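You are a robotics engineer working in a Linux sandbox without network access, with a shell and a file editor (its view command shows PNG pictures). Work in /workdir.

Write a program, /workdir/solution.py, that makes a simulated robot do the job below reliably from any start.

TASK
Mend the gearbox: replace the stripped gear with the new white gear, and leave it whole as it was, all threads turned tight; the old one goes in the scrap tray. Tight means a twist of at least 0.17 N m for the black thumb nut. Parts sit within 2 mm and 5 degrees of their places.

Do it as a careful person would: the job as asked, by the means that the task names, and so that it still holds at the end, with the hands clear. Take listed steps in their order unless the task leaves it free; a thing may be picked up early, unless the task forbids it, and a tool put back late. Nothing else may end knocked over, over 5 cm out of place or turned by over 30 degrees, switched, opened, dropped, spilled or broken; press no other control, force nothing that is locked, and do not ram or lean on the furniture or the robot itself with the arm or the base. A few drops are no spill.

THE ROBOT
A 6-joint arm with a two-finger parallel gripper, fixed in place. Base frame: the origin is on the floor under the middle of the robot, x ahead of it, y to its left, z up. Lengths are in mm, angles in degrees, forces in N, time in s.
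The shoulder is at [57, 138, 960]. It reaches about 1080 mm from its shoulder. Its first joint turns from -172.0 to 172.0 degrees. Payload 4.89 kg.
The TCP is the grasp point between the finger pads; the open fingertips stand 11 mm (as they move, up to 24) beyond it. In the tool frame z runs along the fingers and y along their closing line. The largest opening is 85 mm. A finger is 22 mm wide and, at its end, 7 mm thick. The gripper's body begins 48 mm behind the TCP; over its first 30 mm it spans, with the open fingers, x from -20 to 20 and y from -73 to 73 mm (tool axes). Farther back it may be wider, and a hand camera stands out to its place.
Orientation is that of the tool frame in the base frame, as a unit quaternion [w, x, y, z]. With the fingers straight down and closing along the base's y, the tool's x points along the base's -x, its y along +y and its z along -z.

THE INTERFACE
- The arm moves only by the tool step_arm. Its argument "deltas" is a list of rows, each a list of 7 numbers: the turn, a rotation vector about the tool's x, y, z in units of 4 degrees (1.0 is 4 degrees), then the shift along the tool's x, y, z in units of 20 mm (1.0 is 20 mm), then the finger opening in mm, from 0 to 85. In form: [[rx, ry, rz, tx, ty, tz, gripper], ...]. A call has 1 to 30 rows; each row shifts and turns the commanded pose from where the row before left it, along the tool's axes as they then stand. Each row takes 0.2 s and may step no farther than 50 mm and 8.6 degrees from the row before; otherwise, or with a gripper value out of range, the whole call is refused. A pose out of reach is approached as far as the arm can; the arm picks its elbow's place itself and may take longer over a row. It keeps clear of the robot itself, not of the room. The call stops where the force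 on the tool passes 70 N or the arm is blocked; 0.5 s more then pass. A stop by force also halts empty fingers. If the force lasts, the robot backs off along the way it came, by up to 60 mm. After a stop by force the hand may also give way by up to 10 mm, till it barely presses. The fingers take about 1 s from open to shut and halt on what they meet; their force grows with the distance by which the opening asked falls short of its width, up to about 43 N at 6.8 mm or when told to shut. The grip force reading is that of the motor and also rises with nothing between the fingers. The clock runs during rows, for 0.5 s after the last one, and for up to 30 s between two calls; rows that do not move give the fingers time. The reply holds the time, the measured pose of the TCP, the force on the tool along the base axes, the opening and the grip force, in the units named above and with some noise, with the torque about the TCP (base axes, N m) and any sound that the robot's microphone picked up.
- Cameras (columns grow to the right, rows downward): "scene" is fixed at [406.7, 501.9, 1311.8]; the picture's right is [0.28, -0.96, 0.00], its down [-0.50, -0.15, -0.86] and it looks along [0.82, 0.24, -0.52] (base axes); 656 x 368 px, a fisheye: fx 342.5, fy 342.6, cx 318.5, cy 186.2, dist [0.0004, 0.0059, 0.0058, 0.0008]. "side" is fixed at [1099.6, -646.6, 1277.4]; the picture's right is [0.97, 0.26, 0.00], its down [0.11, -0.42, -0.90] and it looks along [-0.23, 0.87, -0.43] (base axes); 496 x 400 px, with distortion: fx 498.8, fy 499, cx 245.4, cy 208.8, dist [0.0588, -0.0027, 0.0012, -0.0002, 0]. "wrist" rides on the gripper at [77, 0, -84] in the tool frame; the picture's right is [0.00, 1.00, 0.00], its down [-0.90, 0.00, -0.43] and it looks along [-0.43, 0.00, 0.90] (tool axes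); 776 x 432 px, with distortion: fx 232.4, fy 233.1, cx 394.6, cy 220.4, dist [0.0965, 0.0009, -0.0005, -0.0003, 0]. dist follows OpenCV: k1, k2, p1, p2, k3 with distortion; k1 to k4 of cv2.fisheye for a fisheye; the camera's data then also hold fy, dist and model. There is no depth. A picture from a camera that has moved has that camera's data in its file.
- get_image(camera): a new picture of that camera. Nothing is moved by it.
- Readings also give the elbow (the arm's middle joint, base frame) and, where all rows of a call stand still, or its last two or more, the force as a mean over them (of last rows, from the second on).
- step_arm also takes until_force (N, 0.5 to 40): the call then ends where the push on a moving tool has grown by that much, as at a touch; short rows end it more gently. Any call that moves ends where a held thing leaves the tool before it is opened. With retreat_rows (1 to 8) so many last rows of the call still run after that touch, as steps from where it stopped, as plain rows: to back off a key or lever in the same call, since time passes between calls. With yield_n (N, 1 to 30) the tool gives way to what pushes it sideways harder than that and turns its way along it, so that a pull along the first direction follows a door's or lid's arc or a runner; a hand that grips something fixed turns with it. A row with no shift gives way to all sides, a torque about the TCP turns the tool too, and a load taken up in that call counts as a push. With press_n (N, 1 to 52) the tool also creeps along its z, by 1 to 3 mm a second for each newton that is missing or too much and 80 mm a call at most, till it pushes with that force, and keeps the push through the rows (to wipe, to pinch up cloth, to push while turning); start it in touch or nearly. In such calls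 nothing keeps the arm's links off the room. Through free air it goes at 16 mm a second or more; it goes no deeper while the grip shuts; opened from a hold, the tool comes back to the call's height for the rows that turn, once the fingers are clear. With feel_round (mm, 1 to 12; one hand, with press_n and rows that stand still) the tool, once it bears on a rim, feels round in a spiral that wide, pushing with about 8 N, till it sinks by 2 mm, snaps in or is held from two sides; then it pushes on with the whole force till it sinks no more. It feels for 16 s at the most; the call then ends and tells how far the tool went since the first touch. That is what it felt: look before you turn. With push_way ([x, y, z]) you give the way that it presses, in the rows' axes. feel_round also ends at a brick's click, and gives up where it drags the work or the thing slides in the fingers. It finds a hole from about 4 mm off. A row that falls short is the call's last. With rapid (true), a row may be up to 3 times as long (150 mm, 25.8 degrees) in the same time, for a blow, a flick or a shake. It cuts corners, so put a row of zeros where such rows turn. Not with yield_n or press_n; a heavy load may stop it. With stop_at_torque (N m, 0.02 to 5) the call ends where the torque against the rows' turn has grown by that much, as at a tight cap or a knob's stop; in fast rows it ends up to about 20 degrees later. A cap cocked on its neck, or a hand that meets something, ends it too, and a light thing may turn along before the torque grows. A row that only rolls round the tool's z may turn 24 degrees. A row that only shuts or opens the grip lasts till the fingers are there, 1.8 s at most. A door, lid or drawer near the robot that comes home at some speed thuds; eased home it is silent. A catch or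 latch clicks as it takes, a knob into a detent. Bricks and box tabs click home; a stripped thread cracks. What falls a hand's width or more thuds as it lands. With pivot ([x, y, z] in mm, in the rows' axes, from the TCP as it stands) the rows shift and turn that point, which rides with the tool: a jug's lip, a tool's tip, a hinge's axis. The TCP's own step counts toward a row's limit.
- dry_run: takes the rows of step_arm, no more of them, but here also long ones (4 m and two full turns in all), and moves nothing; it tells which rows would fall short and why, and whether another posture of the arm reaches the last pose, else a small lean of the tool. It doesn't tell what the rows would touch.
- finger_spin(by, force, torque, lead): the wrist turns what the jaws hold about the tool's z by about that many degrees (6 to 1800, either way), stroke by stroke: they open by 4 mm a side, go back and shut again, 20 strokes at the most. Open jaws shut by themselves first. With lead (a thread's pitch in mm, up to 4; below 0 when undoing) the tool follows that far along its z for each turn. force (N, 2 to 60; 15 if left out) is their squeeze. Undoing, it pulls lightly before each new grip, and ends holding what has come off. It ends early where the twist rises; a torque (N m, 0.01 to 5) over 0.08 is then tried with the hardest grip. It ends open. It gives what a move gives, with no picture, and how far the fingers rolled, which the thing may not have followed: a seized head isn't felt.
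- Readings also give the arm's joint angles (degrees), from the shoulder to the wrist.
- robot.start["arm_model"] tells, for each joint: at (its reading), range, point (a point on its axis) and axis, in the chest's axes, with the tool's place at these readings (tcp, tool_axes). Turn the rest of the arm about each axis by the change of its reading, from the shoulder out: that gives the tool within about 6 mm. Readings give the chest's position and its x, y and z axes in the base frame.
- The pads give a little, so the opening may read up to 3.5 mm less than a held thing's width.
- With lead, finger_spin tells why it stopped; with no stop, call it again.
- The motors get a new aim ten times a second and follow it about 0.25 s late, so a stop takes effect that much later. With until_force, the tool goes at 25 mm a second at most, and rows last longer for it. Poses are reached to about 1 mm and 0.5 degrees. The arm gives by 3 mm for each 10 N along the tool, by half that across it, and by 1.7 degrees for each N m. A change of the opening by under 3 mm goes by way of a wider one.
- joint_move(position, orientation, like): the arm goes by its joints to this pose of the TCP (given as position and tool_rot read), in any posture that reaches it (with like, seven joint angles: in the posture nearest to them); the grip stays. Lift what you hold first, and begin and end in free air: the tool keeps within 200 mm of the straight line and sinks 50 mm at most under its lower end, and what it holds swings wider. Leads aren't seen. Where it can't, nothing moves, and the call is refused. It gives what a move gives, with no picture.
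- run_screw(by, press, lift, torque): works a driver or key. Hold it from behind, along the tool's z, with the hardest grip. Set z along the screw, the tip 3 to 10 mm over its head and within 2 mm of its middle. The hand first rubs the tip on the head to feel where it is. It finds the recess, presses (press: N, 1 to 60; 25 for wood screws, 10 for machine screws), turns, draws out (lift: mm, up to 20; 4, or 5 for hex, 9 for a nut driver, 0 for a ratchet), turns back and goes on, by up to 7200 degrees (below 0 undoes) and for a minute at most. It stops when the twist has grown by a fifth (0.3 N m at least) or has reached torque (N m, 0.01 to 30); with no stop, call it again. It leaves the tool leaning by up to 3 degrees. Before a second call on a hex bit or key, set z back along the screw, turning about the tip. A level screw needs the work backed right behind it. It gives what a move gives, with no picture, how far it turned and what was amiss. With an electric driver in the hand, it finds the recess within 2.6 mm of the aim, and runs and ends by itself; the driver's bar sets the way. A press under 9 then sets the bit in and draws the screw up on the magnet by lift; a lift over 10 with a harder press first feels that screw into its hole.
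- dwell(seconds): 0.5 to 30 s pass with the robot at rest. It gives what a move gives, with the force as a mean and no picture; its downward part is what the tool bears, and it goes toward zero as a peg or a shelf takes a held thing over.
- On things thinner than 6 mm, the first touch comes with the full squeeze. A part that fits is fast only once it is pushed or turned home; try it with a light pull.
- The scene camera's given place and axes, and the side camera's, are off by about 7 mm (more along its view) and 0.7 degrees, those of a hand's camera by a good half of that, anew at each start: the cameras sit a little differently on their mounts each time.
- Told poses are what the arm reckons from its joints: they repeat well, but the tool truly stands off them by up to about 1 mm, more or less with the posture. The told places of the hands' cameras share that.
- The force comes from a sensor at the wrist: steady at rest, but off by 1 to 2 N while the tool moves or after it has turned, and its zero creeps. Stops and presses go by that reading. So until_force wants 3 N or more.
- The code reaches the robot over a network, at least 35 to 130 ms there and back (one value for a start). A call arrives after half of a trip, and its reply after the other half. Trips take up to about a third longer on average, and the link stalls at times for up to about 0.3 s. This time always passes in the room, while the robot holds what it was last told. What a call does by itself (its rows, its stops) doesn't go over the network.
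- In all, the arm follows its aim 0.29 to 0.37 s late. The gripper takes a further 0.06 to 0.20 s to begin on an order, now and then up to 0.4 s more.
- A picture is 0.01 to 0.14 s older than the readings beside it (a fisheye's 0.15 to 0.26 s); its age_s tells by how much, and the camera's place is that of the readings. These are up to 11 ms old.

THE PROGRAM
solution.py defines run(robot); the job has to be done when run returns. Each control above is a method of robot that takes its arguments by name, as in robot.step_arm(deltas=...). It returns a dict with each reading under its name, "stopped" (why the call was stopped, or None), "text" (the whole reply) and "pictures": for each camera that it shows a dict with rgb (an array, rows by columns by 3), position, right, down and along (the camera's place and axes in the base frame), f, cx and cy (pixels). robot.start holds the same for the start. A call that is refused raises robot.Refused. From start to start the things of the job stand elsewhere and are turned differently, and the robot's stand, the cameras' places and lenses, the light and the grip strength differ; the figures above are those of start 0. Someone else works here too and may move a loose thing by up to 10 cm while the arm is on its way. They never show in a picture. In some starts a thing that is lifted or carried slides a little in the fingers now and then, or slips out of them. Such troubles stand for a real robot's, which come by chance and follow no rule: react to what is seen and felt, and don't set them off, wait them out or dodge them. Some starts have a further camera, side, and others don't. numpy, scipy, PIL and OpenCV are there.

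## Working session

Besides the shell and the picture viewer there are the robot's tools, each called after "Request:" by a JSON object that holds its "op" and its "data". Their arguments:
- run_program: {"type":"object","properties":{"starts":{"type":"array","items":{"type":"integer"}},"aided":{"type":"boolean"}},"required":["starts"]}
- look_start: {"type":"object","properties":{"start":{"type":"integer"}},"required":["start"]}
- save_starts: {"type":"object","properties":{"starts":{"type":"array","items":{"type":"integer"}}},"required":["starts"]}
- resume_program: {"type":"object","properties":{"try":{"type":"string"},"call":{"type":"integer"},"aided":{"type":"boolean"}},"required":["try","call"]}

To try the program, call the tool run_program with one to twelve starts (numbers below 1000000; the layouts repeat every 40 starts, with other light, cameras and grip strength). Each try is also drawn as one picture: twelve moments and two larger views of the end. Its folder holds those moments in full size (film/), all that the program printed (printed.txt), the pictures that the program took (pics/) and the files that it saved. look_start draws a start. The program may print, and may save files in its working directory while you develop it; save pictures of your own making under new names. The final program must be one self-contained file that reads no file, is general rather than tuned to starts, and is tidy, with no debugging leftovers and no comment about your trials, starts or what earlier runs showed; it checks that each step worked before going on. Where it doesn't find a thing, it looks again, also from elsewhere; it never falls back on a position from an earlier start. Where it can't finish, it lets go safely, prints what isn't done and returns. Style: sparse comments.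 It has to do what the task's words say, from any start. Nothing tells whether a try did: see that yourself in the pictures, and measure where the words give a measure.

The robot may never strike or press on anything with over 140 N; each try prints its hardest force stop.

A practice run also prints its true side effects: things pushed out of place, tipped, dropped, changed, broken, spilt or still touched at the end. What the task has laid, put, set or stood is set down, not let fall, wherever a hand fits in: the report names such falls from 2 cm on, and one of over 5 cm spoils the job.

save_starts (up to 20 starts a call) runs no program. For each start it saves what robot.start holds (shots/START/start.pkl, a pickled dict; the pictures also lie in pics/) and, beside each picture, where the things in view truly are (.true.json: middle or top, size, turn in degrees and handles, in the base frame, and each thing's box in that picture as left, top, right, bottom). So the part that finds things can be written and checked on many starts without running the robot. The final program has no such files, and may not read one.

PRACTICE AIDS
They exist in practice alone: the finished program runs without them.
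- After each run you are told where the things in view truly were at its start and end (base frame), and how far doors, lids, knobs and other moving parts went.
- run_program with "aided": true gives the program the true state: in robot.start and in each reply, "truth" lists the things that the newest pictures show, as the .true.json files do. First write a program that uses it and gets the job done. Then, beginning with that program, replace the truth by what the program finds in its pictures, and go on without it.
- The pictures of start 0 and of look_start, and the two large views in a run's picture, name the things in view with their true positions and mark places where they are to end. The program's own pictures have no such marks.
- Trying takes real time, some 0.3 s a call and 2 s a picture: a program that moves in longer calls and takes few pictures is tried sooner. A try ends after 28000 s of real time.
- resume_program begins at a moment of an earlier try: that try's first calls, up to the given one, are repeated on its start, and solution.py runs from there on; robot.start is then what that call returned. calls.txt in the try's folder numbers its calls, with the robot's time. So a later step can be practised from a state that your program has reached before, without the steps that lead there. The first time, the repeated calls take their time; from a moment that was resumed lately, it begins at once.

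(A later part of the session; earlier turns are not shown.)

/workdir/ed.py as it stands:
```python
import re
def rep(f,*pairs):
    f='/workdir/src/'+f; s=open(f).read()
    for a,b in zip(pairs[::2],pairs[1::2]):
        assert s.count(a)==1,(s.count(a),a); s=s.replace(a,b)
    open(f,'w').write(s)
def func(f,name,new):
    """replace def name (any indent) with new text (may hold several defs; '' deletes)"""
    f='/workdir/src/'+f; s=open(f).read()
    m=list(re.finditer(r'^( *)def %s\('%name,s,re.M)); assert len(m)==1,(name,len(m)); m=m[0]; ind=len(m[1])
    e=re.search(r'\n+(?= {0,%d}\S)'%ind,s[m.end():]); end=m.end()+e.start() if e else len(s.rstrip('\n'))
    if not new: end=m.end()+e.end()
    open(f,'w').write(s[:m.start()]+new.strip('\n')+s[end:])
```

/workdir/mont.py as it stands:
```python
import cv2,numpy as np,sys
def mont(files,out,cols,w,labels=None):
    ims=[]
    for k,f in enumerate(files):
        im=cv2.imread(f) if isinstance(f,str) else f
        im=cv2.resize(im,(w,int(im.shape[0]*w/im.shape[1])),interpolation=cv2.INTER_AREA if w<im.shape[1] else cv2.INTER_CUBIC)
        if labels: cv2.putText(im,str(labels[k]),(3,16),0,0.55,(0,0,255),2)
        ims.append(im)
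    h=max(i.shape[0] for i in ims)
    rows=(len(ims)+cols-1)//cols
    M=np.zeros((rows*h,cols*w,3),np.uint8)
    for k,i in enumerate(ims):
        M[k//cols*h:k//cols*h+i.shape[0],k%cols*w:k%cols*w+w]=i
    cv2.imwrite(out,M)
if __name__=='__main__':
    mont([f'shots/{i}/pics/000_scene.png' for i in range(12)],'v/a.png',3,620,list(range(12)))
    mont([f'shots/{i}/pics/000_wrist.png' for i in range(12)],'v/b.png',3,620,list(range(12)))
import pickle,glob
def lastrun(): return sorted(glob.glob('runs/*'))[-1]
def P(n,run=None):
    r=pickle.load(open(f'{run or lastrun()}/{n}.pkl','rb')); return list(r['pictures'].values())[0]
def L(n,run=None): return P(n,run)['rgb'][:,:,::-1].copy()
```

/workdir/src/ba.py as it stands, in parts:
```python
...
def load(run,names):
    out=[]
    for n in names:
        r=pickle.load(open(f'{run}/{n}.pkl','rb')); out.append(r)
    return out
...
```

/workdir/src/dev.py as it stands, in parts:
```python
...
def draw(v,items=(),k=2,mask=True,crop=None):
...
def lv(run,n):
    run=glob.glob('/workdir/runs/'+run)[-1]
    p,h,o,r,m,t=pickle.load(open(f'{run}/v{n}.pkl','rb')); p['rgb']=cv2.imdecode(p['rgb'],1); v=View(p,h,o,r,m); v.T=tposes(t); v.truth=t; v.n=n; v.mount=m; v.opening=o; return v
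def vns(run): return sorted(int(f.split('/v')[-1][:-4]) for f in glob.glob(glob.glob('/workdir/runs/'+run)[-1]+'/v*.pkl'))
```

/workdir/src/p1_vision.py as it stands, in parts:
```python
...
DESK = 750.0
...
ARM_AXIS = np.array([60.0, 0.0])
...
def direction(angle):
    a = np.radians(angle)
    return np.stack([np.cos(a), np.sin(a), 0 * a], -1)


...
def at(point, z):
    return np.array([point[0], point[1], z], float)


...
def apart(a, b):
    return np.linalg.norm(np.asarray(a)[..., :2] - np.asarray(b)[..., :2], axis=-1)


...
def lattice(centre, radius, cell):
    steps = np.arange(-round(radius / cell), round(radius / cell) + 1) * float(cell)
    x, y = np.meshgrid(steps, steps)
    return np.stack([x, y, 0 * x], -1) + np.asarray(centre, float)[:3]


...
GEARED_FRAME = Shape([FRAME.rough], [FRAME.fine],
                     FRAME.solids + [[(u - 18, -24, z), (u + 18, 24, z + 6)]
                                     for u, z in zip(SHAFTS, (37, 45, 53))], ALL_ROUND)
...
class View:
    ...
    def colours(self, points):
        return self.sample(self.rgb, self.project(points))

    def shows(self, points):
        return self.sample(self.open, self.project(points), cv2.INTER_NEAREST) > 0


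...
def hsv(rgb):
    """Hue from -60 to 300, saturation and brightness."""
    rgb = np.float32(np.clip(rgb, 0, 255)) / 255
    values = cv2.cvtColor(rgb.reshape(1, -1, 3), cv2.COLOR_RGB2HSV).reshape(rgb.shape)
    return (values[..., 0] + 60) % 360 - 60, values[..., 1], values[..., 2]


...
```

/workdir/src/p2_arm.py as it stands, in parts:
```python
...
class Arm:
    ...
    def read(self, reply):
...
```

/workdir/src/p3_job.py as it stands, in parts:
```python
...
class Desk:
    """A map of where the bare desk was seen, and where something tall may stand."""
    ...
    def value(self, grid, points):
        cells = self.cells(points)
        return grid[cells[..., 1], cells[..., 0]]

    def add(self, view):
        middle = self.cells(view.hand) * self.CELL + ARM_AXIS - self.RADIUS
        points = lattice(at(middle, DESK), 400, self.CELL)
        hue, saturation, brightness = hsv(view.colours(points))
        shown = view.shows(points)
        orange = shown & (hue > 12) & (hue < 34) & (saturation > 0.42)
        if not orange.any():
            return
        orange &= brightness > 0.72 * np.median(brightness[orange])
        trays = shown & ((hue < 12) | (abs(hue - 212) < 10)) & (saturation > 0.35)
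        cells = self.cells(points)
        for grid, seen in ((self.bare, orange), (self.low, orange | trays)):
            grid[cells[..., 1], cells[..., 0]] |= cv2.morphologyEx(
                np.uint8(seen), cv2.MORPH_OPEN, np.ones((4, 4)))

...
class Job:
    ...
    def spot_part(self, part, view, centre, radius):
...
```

View /workdir/v/a.png

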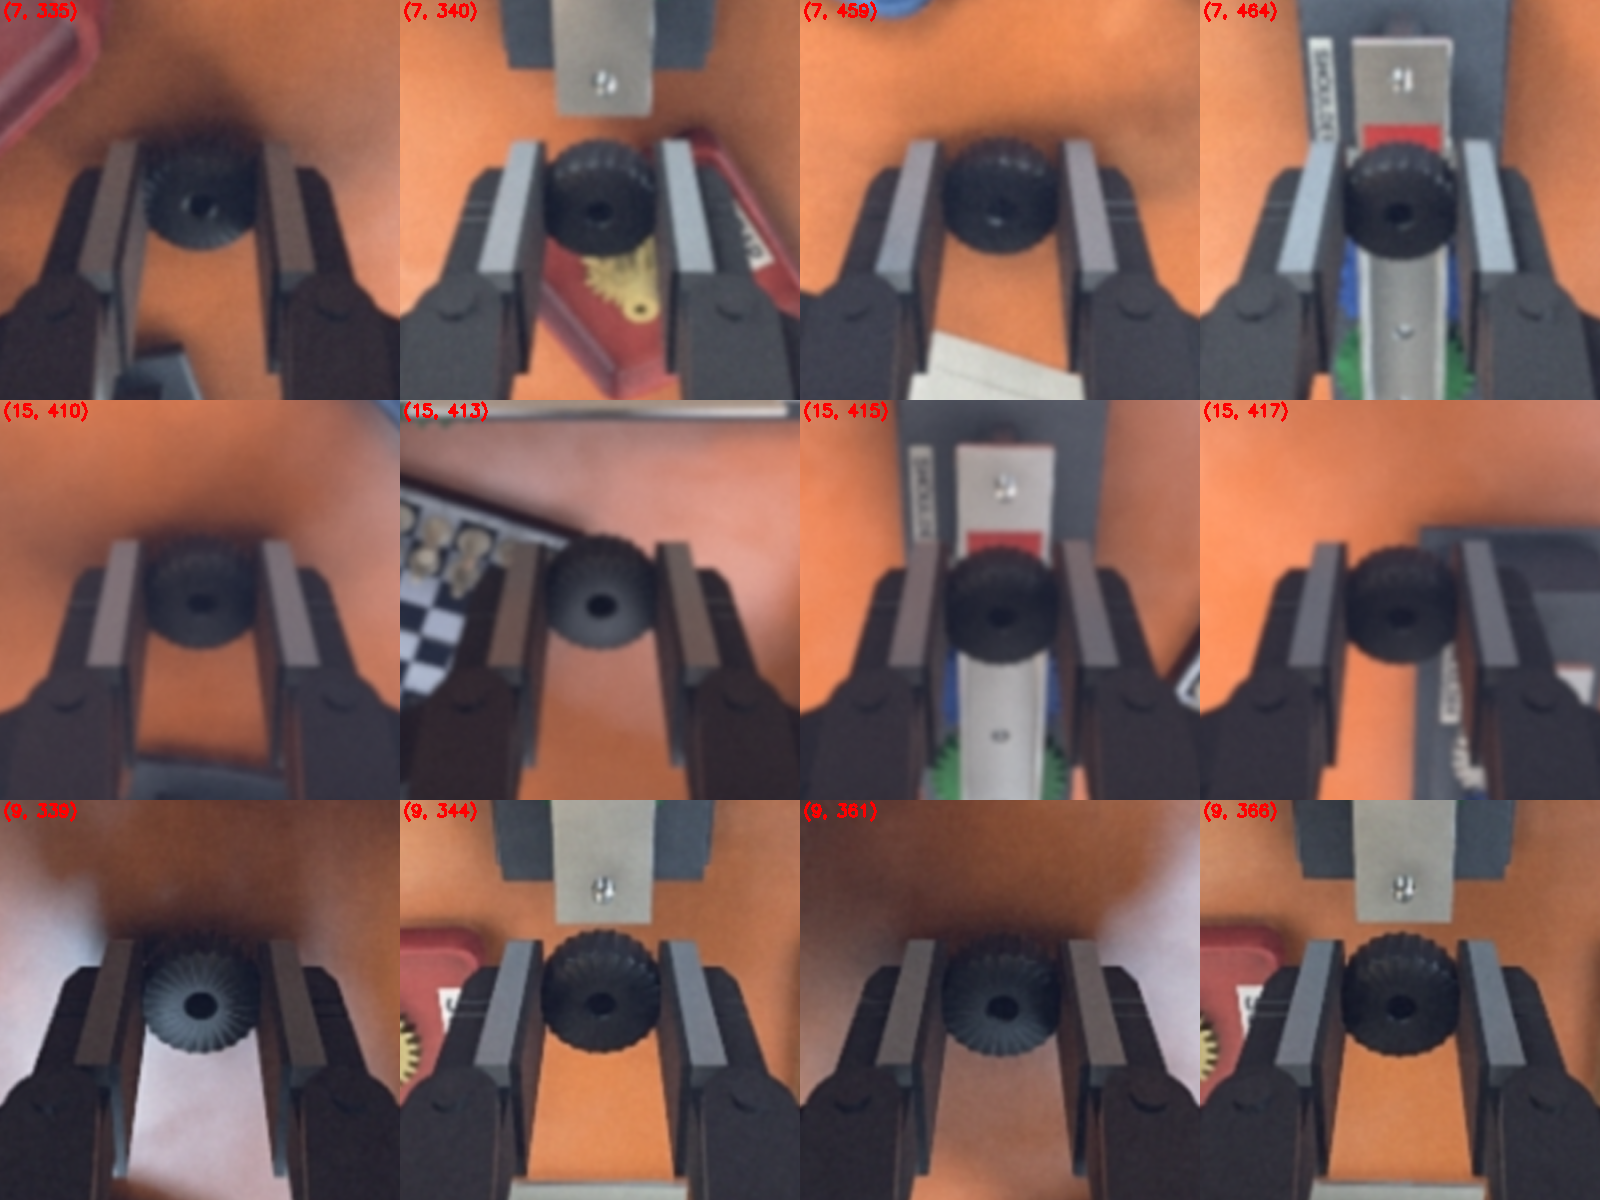

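```bash
cd /workdir; ls runs/016_start12 | grep -v '^v[0-9]' | tr '\n' ' '; du -sh runs/016_start12 runs/016_start12/pics; cat runs/016_start12/printed.txt; awk '$1>=304 && $1<=338' runs/016_start12/log.txt | cut -c1-170; for s in 7 8 9 12 15 17; do grep -h 'torque grew' runs/016_start$s/log.txt | awk -v s=$s '{printf "s%s %s n%s q%s Tz%s | ", s,$1,$5,$10,$18}'; echo; done
```

```text
calls.txt film film.png log.txt pics printed.txt solution.py state0.pkl state1.pkl state10.pkl state11.pkl state12.pkl state13.pkl state2.pkl state3.pkl state4.pkl state5.pkl state6.pkl state7.pkl state8.pkl state9.pkl 76M	runs/016_start12
308 Lost @track_frame:788 ()
end 507 813.6
304 491       . lower 7 (712.00 498.20 775.90) q6 68.00 F [-0.2, 0.3, -0.4] T [-0.03, -0.02, 0.0] o 42.60 0.00  
305 493       . grip 1 (712.00 498.20 776.00) q6 68.00 F [-0.22, -0.12, -0.49] T [-0.04, -0.03, -0.01] o 25.80 41.00  
306 493   = fit (v306) S164 [711.81 498.19 749.81 319.92] -> ([711.95 498.41 749.81 320.05] 1.00)
306 493   = measure_held cover v306 [711.81 498.19 749.81 319.92] -> ([711.95 498.41 749.81 320.05] 1.00)
307 494       . level 5 (712.00 498.10 886.10) q6 68.00 F [-0.5, 0.3, -1.3] T [-0.03, -0.07, -0.02] o 0.00 23.70  
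307 494 > fit_part cover
308 495       . go 7 (711.70 498.00 886.30) q6 67.90 F [-0.3, 0.2, 0.1] T [-0.05, -0.03, -0.02] o 0.00 33.20 row 1: the held thing left the tool; the commande 
308 495 !! Lost @track_frame:788 ()
309 497       . grip 1 (712.00 498.20 886.20) q6 67.90 F [-0.21, 0.38, -0.97] T [-0.07, -0.05, -0.02] o 39.90 0.10  
310 498       . level 1 (712.00 498.20 886.20) q6 67.90 F [-0.25, 0.47, -1.11] T [-0.1, -0.02, -0.02] o 39.90 0.00  
310 498 > pick_up cover
310 498 > search cover <lambda> [711.65 498.21 860.11 320.16]
311 499       . go 5 (766.40 443.80 885.60) q6 68.00 F [-0.5, 0.3, -0.4] T [-0.04, -0.06, -0.01] o 42.20 0.10  
312 499    TRUE gearbox cover (726.0, 515.0, 750.0, -41.0, 0)
312 499   = fit (v312) S164 [756.65 486.21 752.   138.  ] -> ([756.09 488.81 752.   139.02] 0.45)
312 499   = fit (v312) S164 [726.65 513.21 752.   322.  ] -> ([725.94 515.04 752.   319.29] 0.84)
312 499   = fit (v312) S164 [825.65 534.21 752.    46.  ] -> ([826.31 534.89 752.    45.29] 0.33)
312 499   = fit (v312) S164 [744.65 498.21 752.   140.  ] -> ([742.99 500.36 752.   139.29] 0.56)
313 501       . go 4 (764.00 448.50 885.80) q6 83.50 F [-0.71, 0.1, -1.18] T [0.02, -0.07, -0.01] o 42.20 0.00  
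314 501   = fit (v314) S164 [755.94 491.04 752.   138.  ] -> ([756.27 489.43 752.   139.05] 0.36)
314 501   = fit (v314) S164 [725.94 515.04 752.   322.  ] -> ([725.82 515.42 752.   319.34] 0.84)
314 501   = fit (v314) S164 [827.94 533.04 752.    46.  ] -> ([826.65 533.66 752.    46.28] 0.29)
314 501   = fit (v314) S164 [737.94 503.04 752.   140.  ] -> ([738.88 504.27 752.   139.31] 0.36)
314 501   = fit (v314) S164 [764.94 482.04 752.   138.  ] -> ([764.48 481.84 752.   138.55] 0.28)
314 501   = search cover <lambda> [711.65 498.21 860.11 320.16] -> (v314 [725.82 515.42 752.   319.34])
315 503       . go 5 (725.70 516.00 871.80) q6 69.40 F [0.4, -0.5, -1.0] T [0.08, 0.06, 0.01] o 42.20 0.00  
316 503   = fit (v314 v316) S164 [725.82 515.42 752.   319.34] -> ([725.7  515.42 750.   319.33] 1.00)
317 505       . level 4 (725.40 515.70 796.30) q6 69.40 F [0.4, -0.4, 0.1] T [0.06, 0.06, -0.01] o 42.20 0.10  
318 506       . settle 2 (725.90 515.20 796.40) q6 69.30 F [0.2, -0.5, 0.4] T [0.06, 0.04, -0.01] o 42.20 0.10  
319 507       . settle 2 (725.80 515.20 796.40) q6 69.30 F [0.4, 0.0, 0.0] T [0.01, 0.07, -0.02] o 42.20 0.00  
320 508       . settle 2 (725.20 515.90 796.40) q6 68.90 F [-0.2, -0.2, -0.3] T [0.02, -0.02, -0.01] o 42.20 0.10  
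321 510       . lower 7 (725.90 515.90 776.30) q6 68.90 F [0.2, 0.6, -0.1] T [-0.09, 0.03, 0.03] o 42.20 0.00  
322 512       . grip 1 (725.90 515.90 776.30) q6 68.90 F [-0.18, 0.22, 0.24] T [0.05, 0.08, 0.04] o 25.80 40.50  
323 512    TRUE gearbox cover (726.0, 516.0, 750.0, -40.0, 0)
323 512   = fit (v323) S164 [725.7  515.42 750.   319.33] -> ([726.08 515.88 750.   319.69] 0.98)
323 512   = measure_held cover v323 [725.7  515.42 750.   319.33] -> ([726.08 515.88 750.   319.69] 0.98)
324 514       . level 5 (725.90 515.70 885.60) q6 68.90 F [0.2, 0.3, -0.5] T [-0.04, 0.02, 0.01] o 25.80 40.60  
324 514 > fit_part cover
325 517       . go 8 (627.10 469.40 885.60) q6 9.20 F [3.34, 1.48, -0.65] T [-0.31, 0.51, -0.04] o 25.80 41.70  
326 517    TRUE gearbox cover (627.0, 469.0, 859.0, 20.0, 0)
326 517   = fit (v326) S168 [591.48 456.01 750.   290.1 ] -> ([591.47 456.15 750.36 290.08] 1.00)
326 517   = track_frame -> v326
327 519       . go 8 (591.50 456.80 885.30) q6 99.50 F [-1.46, -0.11, -0.54] T [0.04, -0.31, 0.02] o 25.80 40.80  
328 519    TRUE gearbox cover (591.0, 457.0, 858.0, -70.0, 0)
328 519   = fit (v328) S164 [591.48 456.67 859.   290.04] -> ([591.52 456.74 859.   290.04] 0.95)
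328 519   = measure_held cover v328 [591.48 456.67 859.   290.04] -> ([591.52 456.74 859.   290.04] 0.95)
328 519   = fit (v328) S168 [591.47 456.15 750.   290.08] -> ([591.64 456.21 750.01 290.14] 0.30)
328 519   = frame_stands v328 -> False
329 522       . go 8 (627.10 469.60 885.50) q6 9.40 F [2.88, 1.84, -0.83] T [-0.32, 0.48, -0.04] o 25.80 40.90  
330 522    TRUE gearbox cover (627.0, 470.0, 859.0, 20.0, 0)
330 522   = fit (v330) S168 [591.47 456.15 750.   290.08] -> ([591.58 456.35 750.13 290.18] 1.00)
330 522   = track_frame -> v330
331 524       . go 8 (591.80 456.80 885.30) q6 99.20 F [-1.62, -0.22, -0.67] T [0.09, -0.32, 0.03] o 25.80 40.20  
332 524    TRUE gearbox cover (592.0, 457.0, 859.0, -70.0, 0)
332 524   = fit (v332) S164 [591.86 456.69 859.   290.29] -> ([591.86 456.7  859.   290.37] 0.93)
332 524   = measure_held cover v332 [591.86 456.69 859.   290.29] -> ([591.86 456.7  859.   290.37] 0.93)
332 524   = fit (v332) S168 [591.58 456.35 750.   290.18] -> ([591.84 456.44 750.02 290.26] 0.27)
332 524   = frame_stands v332 -> False
333 527       . go 8 (627.40 470.30 885.40) q6 9.20 F [3.09, 1.25, -0.39] T [-0.28, 0.47, -0.03] o 25.80 40.30  
334 527    TRUE gearbox cover (627.0, 470.0, 859.0, 20.0, 0)
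334 527   = fit (v334) S168 [591.58 456.35 750.   290.18] -> ([591.72 456.48 750.32 290.19] 0.99)
334 527   = track_frame -> v334
335 529       . go 8 (592.20 457.00 885.70) q6 99.40 F [-1.41, -0.36, -0.91] T [0.06, -0.29, 0.03] o 25.80 40.40  
336 529    TRUE gearbox cover (592.0, 457.0, 859.0, -70.0, 0)
336 529   = fit (v336) S164 [592.21 456.92 859.4  290.13] -> ([592.28 456.92 859.4  290.23] 0.91)
336 529   = measure_held cover v336 [592.21 456.92 859.4  290.13] -> ([592.28 456.92 859.4  290.23] 0.91)
336 529   = fit (v336) S168 [591.72 456.48 750.   290.19] -> ([591.73 456.49 750.   290.13] 0.27)
336 529   = frame_stands v336 -> False
336 529   = bring_over cover -> 290.26
337 530       . level 2 (591.90 456.90 858.20) q6 99.30 F [-2.1, 0.0, -0.9] T [0.04, -0.32, 0.04] o 25.80 40.90  
338 531       . level 1 (591.80 456.80 855.20) q6 99.30 F [-1.0, -1.2, 0.2] T [0.2, -0.18, 0.03] o 25.80 40.60  
s7 418 n5 q-13.00 Tz-0.09] | s7 423 n30 q8.80 Tz-0.2] | s7 541 n5 q36.50 Tz-0.06] | s7 546 n30 q63.70 Tz-0.15] | 
s8 402 n5 q-0.40 Tz-0.09] | s8 407 n30 q18.50 Tz-0.17] | s8 481 n5 q-9.80 Tz-0.15] | s8 486 n30 q22.20 Tz-0.2] | 
s9 420 n5 q-0.70 Tz-0.19] | s9 425 n30 q10.70 Tz-0.21] | s9 516 n5 q4.30 Tz-0.15] | s9 521 n30 q20.30 Tz-0.2] | 
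s12 416 n5 q-7.10 Tz-0.2] | s12 421 n30 q-2.40 Tz-0.22] | s12 497 n5 q-6.40 Tz-0.09] | s12 502 n30 q15.40 Tz-0.24] | 
s15 392 n5 q-9.30 Tz-0.12] | s15 397 n30 q8.50 Tz-0.24] | s15 494 n5 q-8.90 Tz-0.12] | s15 499 n30 q7.90 Tz-0.17] | 
s17 418 n5 q-19.80 Tz-0.03] | s17 423 n30 q16.20 Tz-0.1] | s17 513 n5 q1.30 Tz-0.13] | s17 518 n30 q20.70 Tz-0.25] | 
```

```bash
cd /workdir; awk '$1>=238 && $1<=256' runs/016_start17/log.txt | cut -c1-150; echo;  awk '$1>=426 && $1<=446' runs/016_start9/log.txt | grep -v '      \. ' | cut -c1-150
```

```text
238 394       . grip 1 (622.90 563.80 830.00) q6 76.70 F [-0.02, -0.28, 0.69] T [0.03, -0.01, -0.01] o 28.10 0.10  
239 396       . level 3 (622.90 563.40 885.50) q6 76.70 F [0.0, -0.3, -0.4] T [0.03, 0.0, -0.03] o 28.10 0.10  
239 396 STEP 8
239 396 > transfer blue gear fit_part
239 396 > pick_up blue gear
239 396 > search blue gear <lambda> [798.49 263.33 773.   317.05]
240 399       . go 15 (730.70 224.40 885.20) q6 157.80 F [-1.64, 0.35, -0.46] T [-0.06, -0.06, -0.01] o 30.00 0.10  
241 399    TRUE white gear (623.0, 564.0, 787.0, 30.0, 0)
241 399   = search blue gear <lambda> [798.49 263.33 773.   317.05] -> (v241 [798.09 263.73 752.     2.44])
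241 399   = pinion_yaw v241 [798.09 263.73 752.     2.44] -> 137.44
242 402       . go 9 (797.10 263.10 871.40) q6 52.60 F [0.2, 0.1, -0.3] T [-0.03, 0.02, -0.01] o 30.00 0.10  
243 402   = fit (v241 v243) S72 [798.09 263.73 752.   137.44] -> ([798.03 263.63 750.37 137.25] 1.00)
244 403       . level 3 (797.20 263.10 809.10) q6 52.60 F [0.0, -0.8, 0.6] T [0.08, -0.02, -0.02] o 30.00 0.00  
245 404       . settle 2 (797.30 263.90 809.00) q6 52.70 F [-0.2, -1.4, 0.8] T [0.12, -0.05, -0.03] o 30.00 0.10  
246 405       . settle 2 (798.40 263.10 809.00) q6 52.20 F [-0.4, -0.5, 0.9] T [0.03, -0.03, -0.03] o 30.00 0.10  
247 406       . settle 2 (797.50 264.00 809.20) q6 52.20 F [0.0, -0.6, 0.4] T [0.07, 0.01, -0.04] o 30.00 0.10  
248 408       . lower 7 (797.50 263.40 789.20) q6 52.20 F [-0.9, -0.1, 1.4] T [-0.05, -0.17, -0.03] o 30.00 0.00  
249 410       . grip 1 (797.40 263.40 789.20) q6 52.30 F [-0.46, 0.43, 0.35] T [-0.09, -0.06, -0.01] o 0.00 33.40  
249 410 !! Lost @close_on:833 (blue gear)
250 411       . grip 1 (797.50 263.30 789.40) q6 52.20 F [-0.4, 0.59, 0.33] T [-0.09, -0.08, -0.01] o 28.10 0.10  
251 412       . level 4 (797.70 263.70 884.80) q6 52.20 F [0.2, 0.5, -0.2] T [-0.08, 0.0, 0.0] o 28.10 0.10  
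251 412 > pick_up blue gear
251 412 > search blue gear <lambda> [798.03 263.63 750.37 137.25]
252 415       . go 9 (730.00 224.30 885.30) q6 157.60 F [-1.26, 0.81, -0.55] T [-0.19, -0.04, 0.03] o 30.00 0.10  
253 415    TRUE blue gear (768.0, 257.0, 750.0, -43.0, 0)
253 415    TRUE gearbox leaflet (1000.0, 105.0, 750.0, -49.0, 0)
254 418       . go 14 (806.00 323.20 885.40) q6 -46.00 F [2.6, 0.31, 0.6] T [-0.01, 0.15, 0.0] o 30.00 0.00  
255 418   = search blue gear <lambda> [798.03 263.63 750.37 137.25] -> (v255 [768.23 256.83 752.     2.43])
255 418   = pinion_yaw v255 [768.23 256.83 752.     2.43] -> 137.43
256 421       . go 9 (766.90 256.10 871.30) q6 52.50 F [0.1, 1.0, -0.4] T [-0.15, -0.01, 0.03] o 30.00 0.10  

427 704 STEP 12
427 704 > transfer thumb nut-85 fit_part
427 704 > pick_up thumb nut-85
427 704 > search thumb nut <lambda> [510.5  557.81 750.7  407.61]
429 707    TRUE black thumb nut (689.0, 389.0, 820.0, 86.0, 0)
429 707   = fit (v429) S48 [507.5  554.81 752.     0.  ] -> ([509.93 558.5  752.     0.61] 1.00)
429 707   = fit (v429) S48 [531.5  500.81 752.     0.  ] -> ([533.17 499.5  752.    -0.15] 0.34)
429 707   = fit (v429) S48 [588.5  440.81 752.     0.  ] -> ([587.48 441.37 752.    -0.71] 0.42)
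429 707   = fit (v429) S48 [510.5  566.81 752.     0.  ] -> ([510.74 567.96 752.    -3.06] 0.38)
429 707   = fit (v429) S48 [567.5  542.81 752.     0.  ] -> ([567.32 544.49 752.    -4.77] 0.34)
429 707   = fit (v429) S48 [627.5  488.81 752.     0.  ] -> ([629.46 489.97 752.     3.93] 0.45)
429 707   = search thumb nut <lambda> [510.5  557.81 750.7  407.61] -> (v429 [509.93 558.5  752.     0.61])
431 710    TRUE black thumb nut (510.0, 558.0, 750.0, -98.0, 0)
431 710   = fit (v429 v431) S48 [509.93 558.5  752.     0.61] -> ([509.91 558.58 750.35   5.06] 1.00)
436 717 !! Lost @close_on:833 (thumb nut-85)
438 720 > pick_up thumb nut-85
438 720 > search thumb nut <lambda> [509.91 558.58 750.35   5.06]
440 723    TRUE black thumb nut (487.0, 492.0, 750.0, -94.0, 0)
440 723    TRUE black thumb nut (689.0, 389.0, 820.0, 86.0, 0)
440 723   = fit (v440) S48 [533.91 495.58 752.     0.  ] -> ([533.35 494.23 752.    -3.13] 0.34)
440 723   = fit (v440) S48 [590.91 441.58 752.     0.  ] -> ([594.26 440.55 752.     2.3 ] 0.39)
440 723   = fit (v440) S48 [569.91 459.58 752.     0.  ] -> ([568.42 460.44 752.    -4.03] 0.30)
440 723   = fit (v440) S48 [539.91 510.58 752.     0.  ] -> ([541.9  509.89 752.     4.91] 0.40)
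440 723   = fit (v440) S48 [626.91 480.58 752.     0.  ] -> ([629.95 481.55 752.     5.11] 0.35)
440 723   = fit (v440) S48 [569.91 540.58 752.     0.  ] -> ([568.67 537.94 752.     4.1 ] 0.46)
443 727   = fit (v443) S48 [485.91 489.58 752.     0.  ] -> ([486.38 492.11 752.     3.33] 1.00)
445 730   = fit (v445) S48 [486.38 489.11 752.     0.  ] -> ([486.99 491.99 752.    15.65] 1.00)
445 730   = fit (v445) S48 [594.38 465.11 752.     0.  ] -> ([598.6  465.63 752.     1.89] 0.62)
445 730   = fit (v445) S48 [489.38 501.11 752.     0.  ] -> ([487.66 501.27 752.     5.49] 0.40)
445 730   = fit (v445) S48 [588.38 477.11 752.     0.  ] -> ([590.12 475.92 752.     0.77] 0.42)
445 730   = fit (v445) S48 [411.38 531.11 752.     0.  ] -> ([411.68 533.76 752.     4.57] 0.50)
445 730   = fit (v445) S48 [528.38 495.11 752.     0.  ] -> ([532.44 493.56 752.    -0.92] 0.37)
445 730   = search thumb nut <lambda> [509.91 558.58 750.35   5.06] -> (v445 [486.99 491.99 752.    15.65])
```

```bash
cd /workdir; cat > /tmp/t4.py <<'E'
exec(open('/workdir/src/dev.py').read())
r='016_start16'
ns=vns(r)[:4]
ims=[draw(lv(r,n),[],1,False) for n in ns]
d,desk,parts=pickle.load(open(f'/workdir/runs/{r}/state3.pkl','rb'))
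m=np.dstack([desk['low']*120,desk['bare']*255,desk['bare']*0])[275:530,300:550]
m=cv2.resize(m.transpose(1,0,2)[::-1,::-1],(440,432)); ims.append(np.pad(m,((0,0),(0,336),(0,0))))
ims.append(cv2.imread('/workdir/shots/16/pics/000_scene.png'))
mont(ims,'v/a.png',2,776,ns+['map','scene'])
E
python /tmp/t4.py
```

```text
(no output)
```

View /workdir/v/a.png

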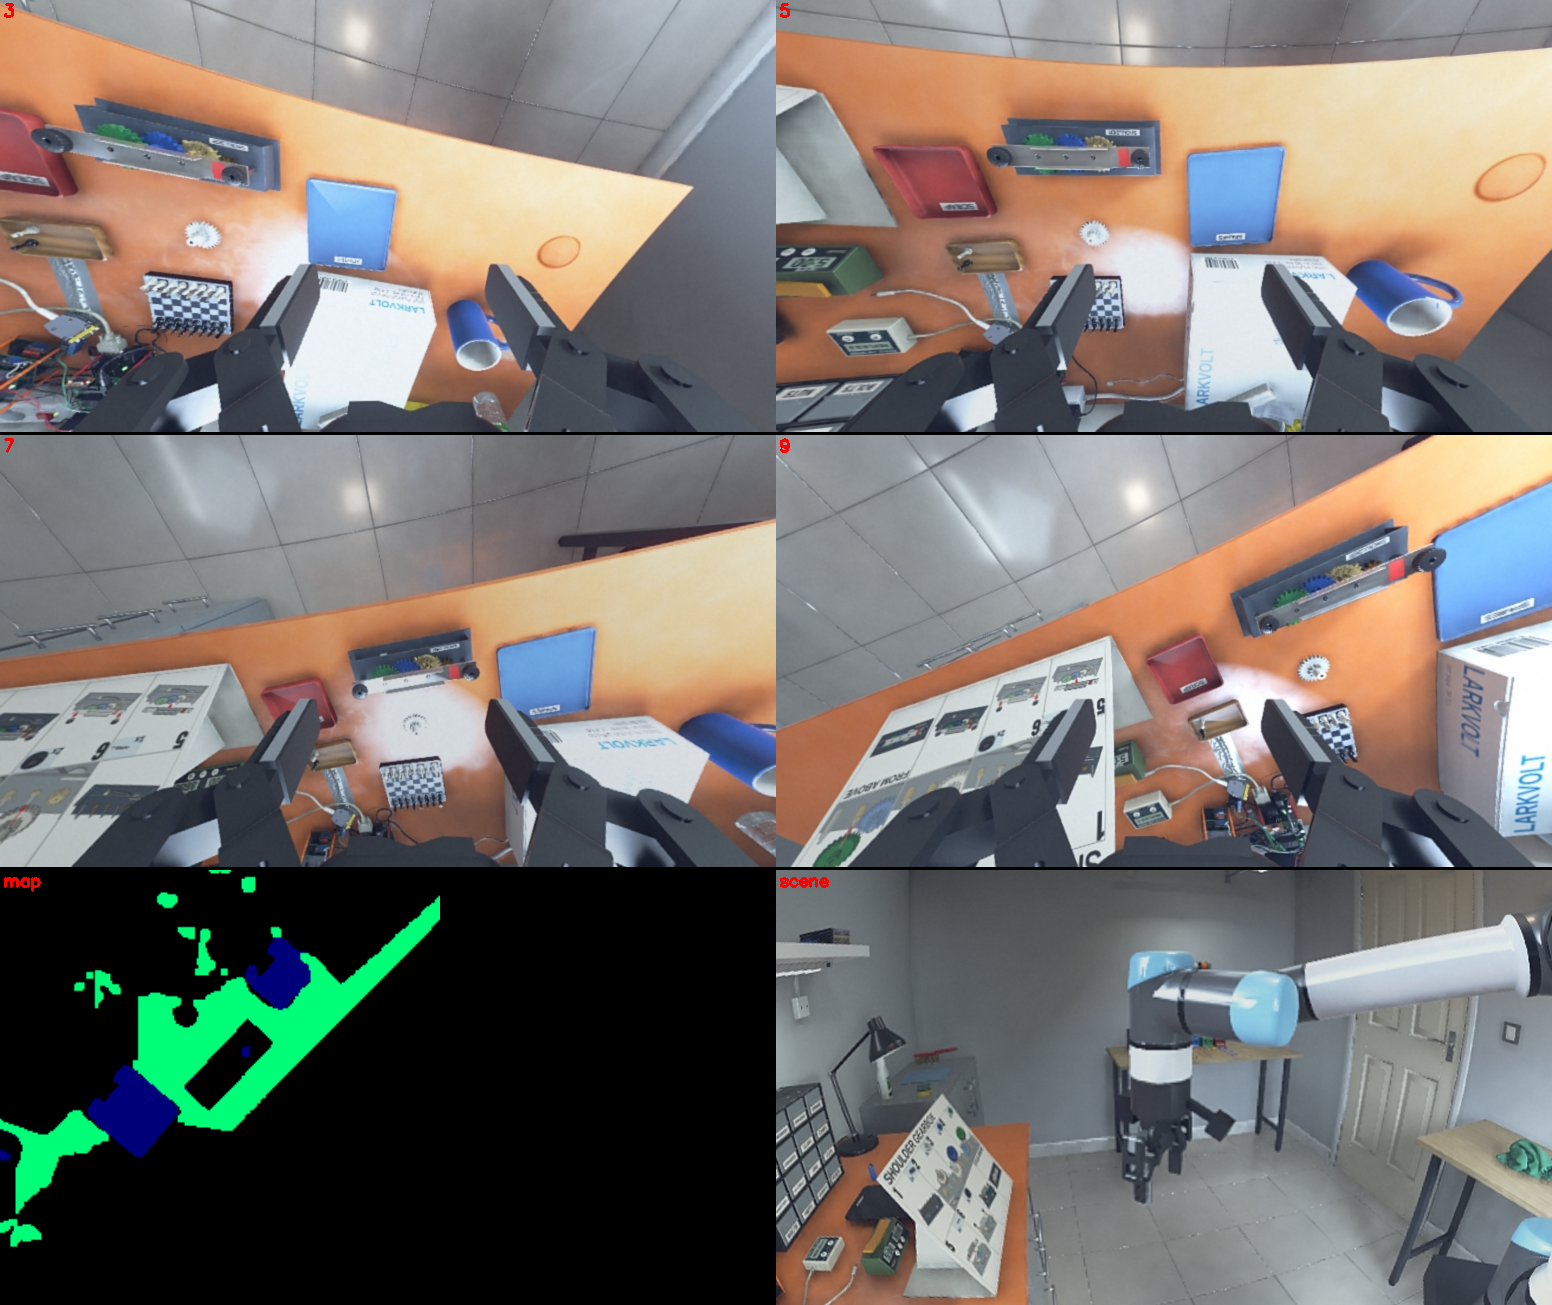

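```bash
cd /workdir; python - <<'E'
from ed import *
rep('p3_job.py',"""        orange = shown & (hue > 12) & (hue < 34) & (saturation > 0.42)
""","""        bleached = (brightness > 0.92) & (hue < 52) & (saturation > 0.25)
        orange = shown & (hue > 12) & ((hue < 34) & (saturation > 0.42) | bleached)
""")
E
cat > /tmp/t5.py <<'E'
exec(open('/workdir/src/dev.py').read())
ims=[];lab=[]
for s in (7,8,9,12,13,15,16,17):
    r='016_start%d'%s; D=Desk(); vs=[lv(r,n) for n in vns(r)[:4]]
    for v in vs: D.add(v)
    P=lattice((650,480,750),440,2)
    acc=np.zeros(P.shape); best=np.full(P.shape[:2],1e9)
    for v in vs:
        d=np.where(v.shows(P),apart(P,v.eye),1e9); m=d<best; acc[m]=v.colours(P)[m]; best=np.minimum(best,d)
    im=acc[:,:,::-1].clip(0,255).astype(np.uint8).copy()
    b=D.value(D.bare,P); cs,_=cv2.findContours(b,cv2.RETR_LIST,cv2.CHAIN_APPROX_NONE); cv2.drawContours(im,cs,-1,(0,255,0),1)
    ims.append(im[::-1].copy()); lab.append(s)
v=lv('016_start12',328); ims.append(draw(v,[(GEARED_FRAME,np.array([591.47,456.15,750,290.08]))],2,True,((591,456,800),220))); lab.append('')
mont(ims,'v/a.png',3,520,lab)
E
python /tmp/t5.py
```

```text
(no output)
```

View /workdir/v/a.png

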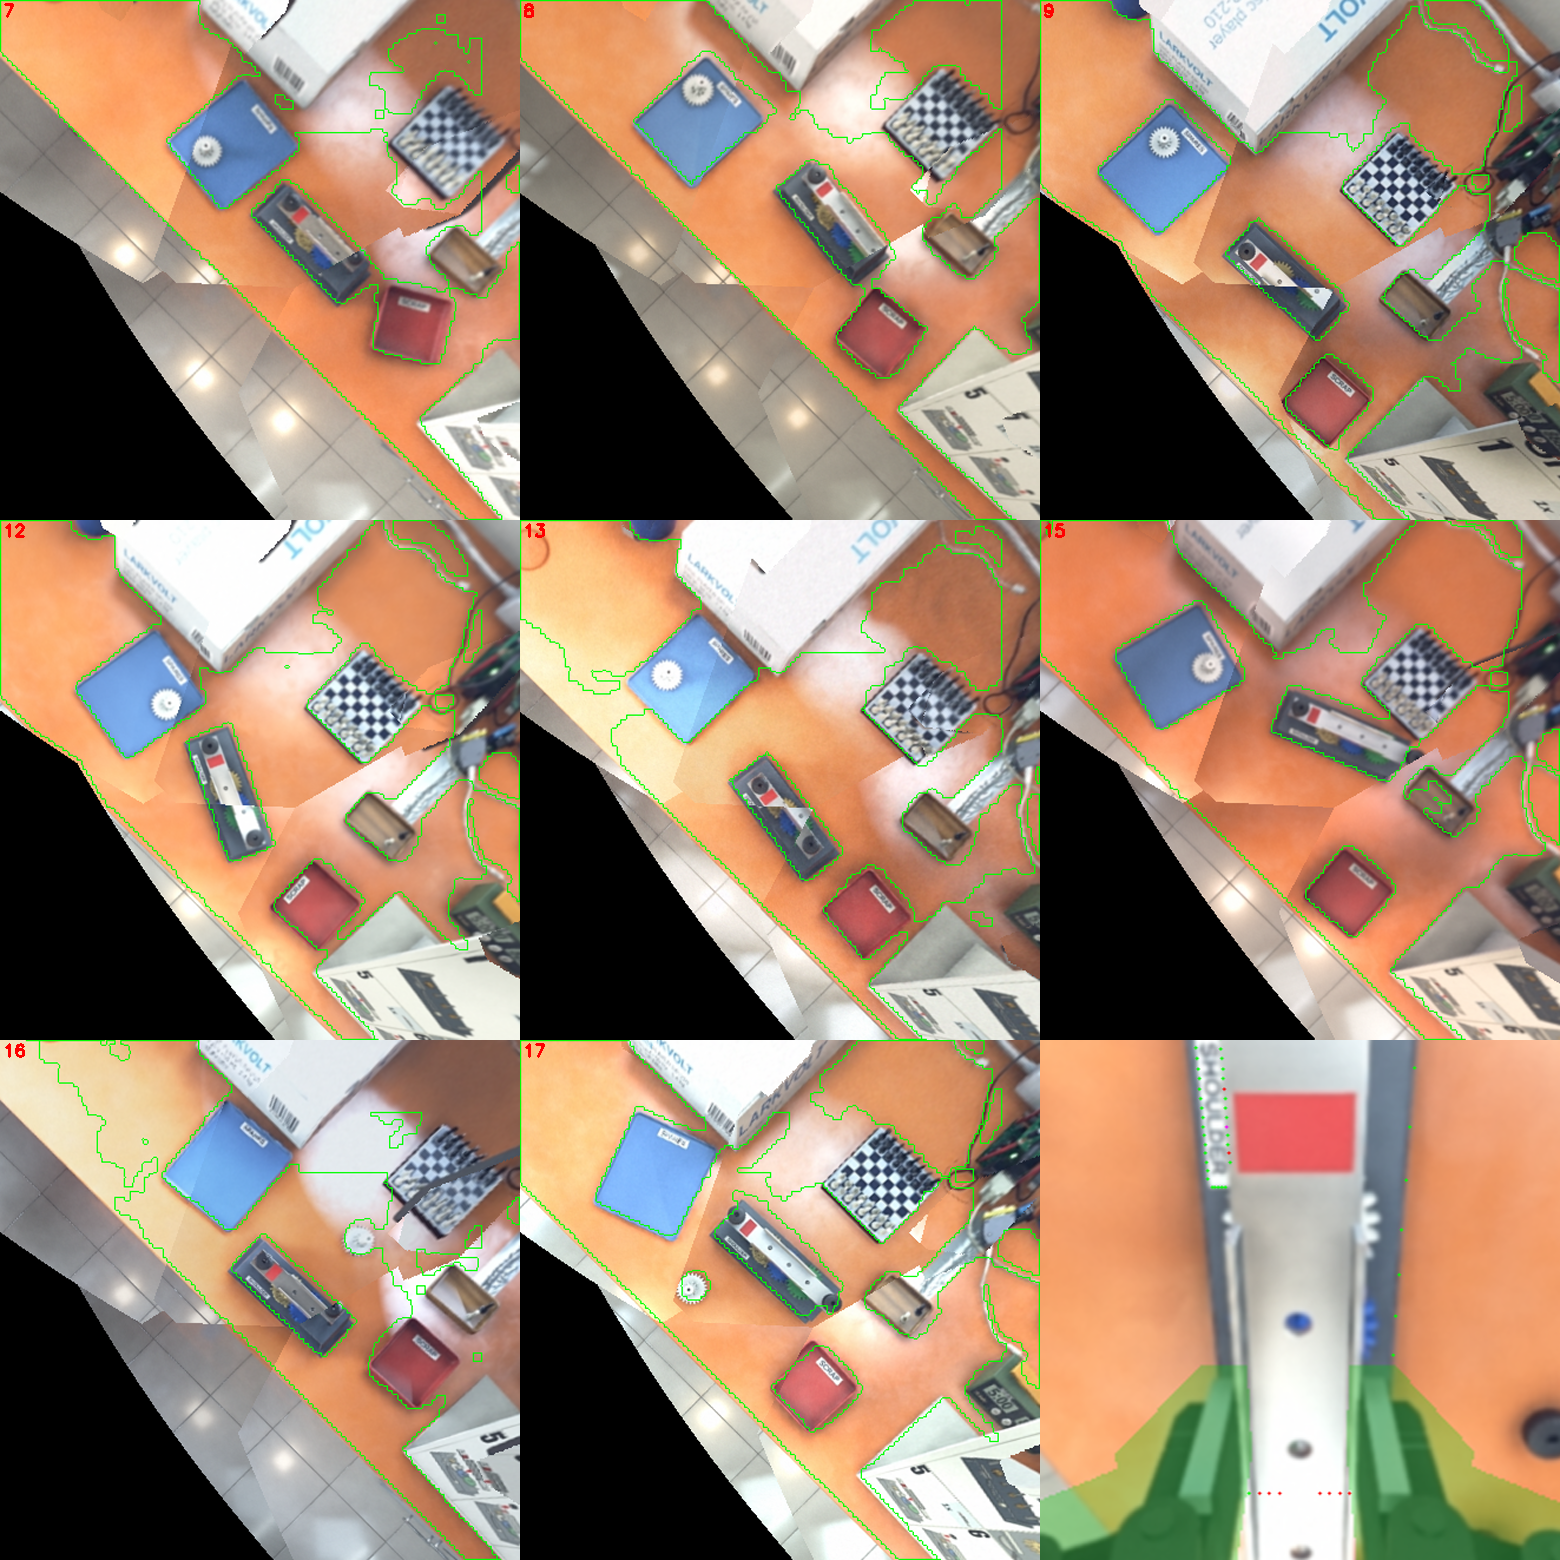

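```bash
cd /workdir; cat > /tmp/t6.py <<'E'
exec(open('/workdir/src/dev.py').read())
for s in (16,13):
  r='016_start%d'%s
  for n in vns(r)[:3]:
    v=lv(r,n); P=np.array([[300,750,750.],[380,680,750],[420,640,750],[350,800,750],[650,880,750],[850,850,750]]); c=v.colours(P); print(s,n,[(*c[i].round().astype(int).tolist(),)+tuple(np.round(np.array(hsv(c))[:,i].astype(float),2).tolist()) for i in range(6)])
E
python /tmp/t6.py
```

```text
16 3 [(246, 232, 202, 42.08, 0.18, 0.96), (242, 228, 192, 42.94, 0.21, 0.95), (242, 221, 180, 40.29, 0.26, 0.95), (242, 223, 183, 41.16, 0.25, 0.95), (203, 239, 249, 192.26, 0.18, 0.97), (94, 99, 111, 220.68, 0.15, 0.43)]
16 5 [(240, 229, 201, 42.36, 0.16, 0.94), (237, 225, 193, 43.72, 0.18, 0.93), (235, 216, 177, 39.96, 0.25, 0.92), (238, 221, 182, 42.08, 0.23, 0.93), (64, 64, 74, 239.34, 0.14, 0.29), (136, 99, 89, 12.28, 0.34, 0.53)]
16 7 [(227, 218, 193, 43.95, 0.15, 0.89), (221, 211, 183, 44.28, 0.17, 0.87), (218, 203, 167, 42.26, 0.23, 0.85), (224, 211, 177, 43.28, 0.21, 0.88), (213, 219, 223, 207.1, 0.05, 0.88), (120, 81, 66, 16.95, 0.45, 0.47)]
13 3 [(255, 215, 147, 37.63, 0.42, 1.0), (254, 231, 175, 42.41, 0.31, 1.0), (150, 208, 253, 206.41, 0.41, 0.99), (253, 200, 133, 33.38, 0.47, 0.99), (255, 255, 254, 61.78, 0.0, 1.0), (252, 254, 255, 196.87, 0.01, 1.0)]
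13 5 [(248, 202, 143, 33.51, 0.42, 0.97), (247, 220, 178, 35.96, 0.28, 0.97), (146, 199, 245, 207.8, 0.4, 0.96), (245, 190, 129, 31.48, 0.47, 0.96), (72, 66, 69, -26.78, 0.1, 0.28), (145, 97, 77, 17.84, 0.47, 0.57)]
13 7 [(252, 204, 138, 34.67, 0.45, 0.99), (255, 231, 182, 40.04, 0.29, 1.0), (146, 203, 252, 207.79, 0.42, 0.99), (253, 197, 136, 31.27, 0.46, 0.99), (254, 252, 253, -28.32, 0.01, 1.0), (139, 90, 72, 16.64, 0.48, 0.54)]
```

```bash
cd /workdir; python - <<'E'
from ed import *
func('p3_job.py','add','''
    def add(self, view):
        middle = self.cells(view.hand) * self.CELL + ARM_AXIS - self.RADIUS
        points = lattice(at(middle, DESK), 400, self.CELL)
        colours, shown = view.colours(points), view.shows(points)
        hue, saturation, brightness = hsv(colours)
        orange = shown & (hue > 12) & (hue < 34) & (saturation > 0.42)
        if not orange.any():
            return
        orange &= brightness > 0.72 * np.median(brightness[orange])
        # Overexposed desk counts where it runs on from the orange without an edge.
        pale = shown & (abs(hue - 38) < 13) & (saturation > 0.14) & (brightness > 0.85)
        smooth = cv2.morphologyEx(colours, cv2.MORPH_GRADIENT, np.ones((3, 3))).max(2) < 14
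        count, patches = cv2.connectedComponents(np.uint8((orange | pale) & smooth), connectivity=4)
        orange |= pale & smooth & (np.bincount(patches[orange], minlength=count) > 200)[patches]
        trays = shown & ((hue < 12) | (abs(hue - 212) < 10)) & (saturation > 0.35)
        cells = self.cells(points)
        for grid, seen in ((self.bare, orange), (self.low, orange | trays)):
            grid[cells[..., 1], cells[..., 0]] |= cv2.morphologyEx(
                np.uint8(seen), cv2.MORPH_OPEN, np.ones((4, 4)))
''')
E
python /tmp/t5.py
cat > /tmp/t7.py <<'E'
exec(open('/workdir/src/dev.py').read())
cv2.setNumThreads(1)
class R: start=pickle.load(open('/workdir/shots/0/start.pkl','rb'))
J=Job(R)
names={'black thumb nut':J.nuts[0],'gearbox cover':J.cover,'green gear':J.green,'blue gear':J.blue,'white gear':J.white,'stripped gear':J.old}
res=[]
for s in map(int,sys.argv[1:]):
    r='016_start%d'%s
    for n in vns(r):
        v=lv(r,n)
        if v.hand[2]<880 or v.opening<27: continue
        for nm,part in names.items():
            T=[p for k,p in v.T.items() if k.startswith(nm) and p[2]<760]
            c=v.eye if v.hand[2]<900 else v.hand
            rad=120 if v.hand[2]<900 else 240
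            f=list(J.spot_part(part,v,c,rad))
            for sc,p in f: res.append((nm,s,n,sc,any(apart(p,t)<12 for t in T),p,v.hand[2]))
            for t in T:
                if abs(t[:2]-c[:2]).max()<rad and v.shows(t[None,:3]+part.half[0]*.6*direction(t[3]+np.array([0,180.]))).all() and not any(apart(p,t)<12 for _,p in f): res.append((nm,s,n,0,True,t-np.r_[c,0],v.hand[2]))
pickle.dump(res,open('/tmp/res%s.pkl'%sys.argv[1],'wb'))
E
(python /tmp/t7.py 7 8 9 & python /tmp/t7.py 12 15 16 17; wait); cat > /tmp/t8.py <<'E'
import pickle,numpy as np
np.set_printoptions(suppress=True,precision=2,linewidth=200)
res=pickle.load(open('/tmp/res7.pkl','rb'))+pickle.load(open('/tmp/res12.pkl','rb'))
for nm in sorted({r[0] for r in res}):
    t=np.array([r[3] for r in res if r[0]==nm and r[4] and r[3]]); print(nm,len(t),np.percentile(t,[0,5,25,50]) if len(t) else '')
    print('  false',[(r[1],r[2],round(float(r[3]),2)) for r in sorted(res,key=lambda r:-r[3]) if r[0]==nm and not r[4]][:12])
    m=[(r[1],r[2],int(np.hypot(*r[5][:2]))) for r in res if r[0]==nm and not r[3]]; print('  miss',len(m),sorted(m,key=lambda x:x[2])[:12])
E
python /tmp/t8.py
```

```text
black thumb nut 39 [0.94 0.97 1.   1.  ]
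  false [(8, 7, 0.94), (8, 7, 0.94), (7, 6, 0.91), (8, 5, 0.91), (7, 4, 0.88), (7, 6, 0.88), (7, 6, 0.85), (7, 6, 0.85), (15, 4, 0.85), (16, 9, 0.82), (7, 8, 0.82), (15, 4, 0.79)]
  miss 9 [(12, 425, 5), (15, 162, 106), (15, 182, 106), (15, 202, 106), (15, 142, 107), (17, 434, 121), (9, 226, 145), (17, 214, 160), (17, 314, 184)]
blue gear 21 [0.47 0.49 0.53 0.57]
  false [(17, 314, 0.45)]
  miss 0 []
gearbox cover 10 [0.64 0.68 0.85 0.89]
  false [(8, 5, 0.69), (7, 6, 0.68), (17, 4, 0.66), (15, 6, 0.64), (7, 6, 0.62), (17, 2, 0.62), (8, 7, 0.62), (12, 299, 0.61)]
  miss 0 []
green gear 14 [0.47 0.48 0.62 0.89]
  false []
  miss 0 []
stripped gear 20 [0.47 0.6  0.89 0.96]
  false []
  miss 0 []
white gear 29 [0.7  0.75 0.94 1.09]
  false [(17, 314, 0.67), (17, 436, 0.47), (17, 436, 0.45)]
  miss 5 [(16, 47, 147), (16, 20, 148), (16, 38, 148), (16, 56, 149), (16, 7, 263)]
```

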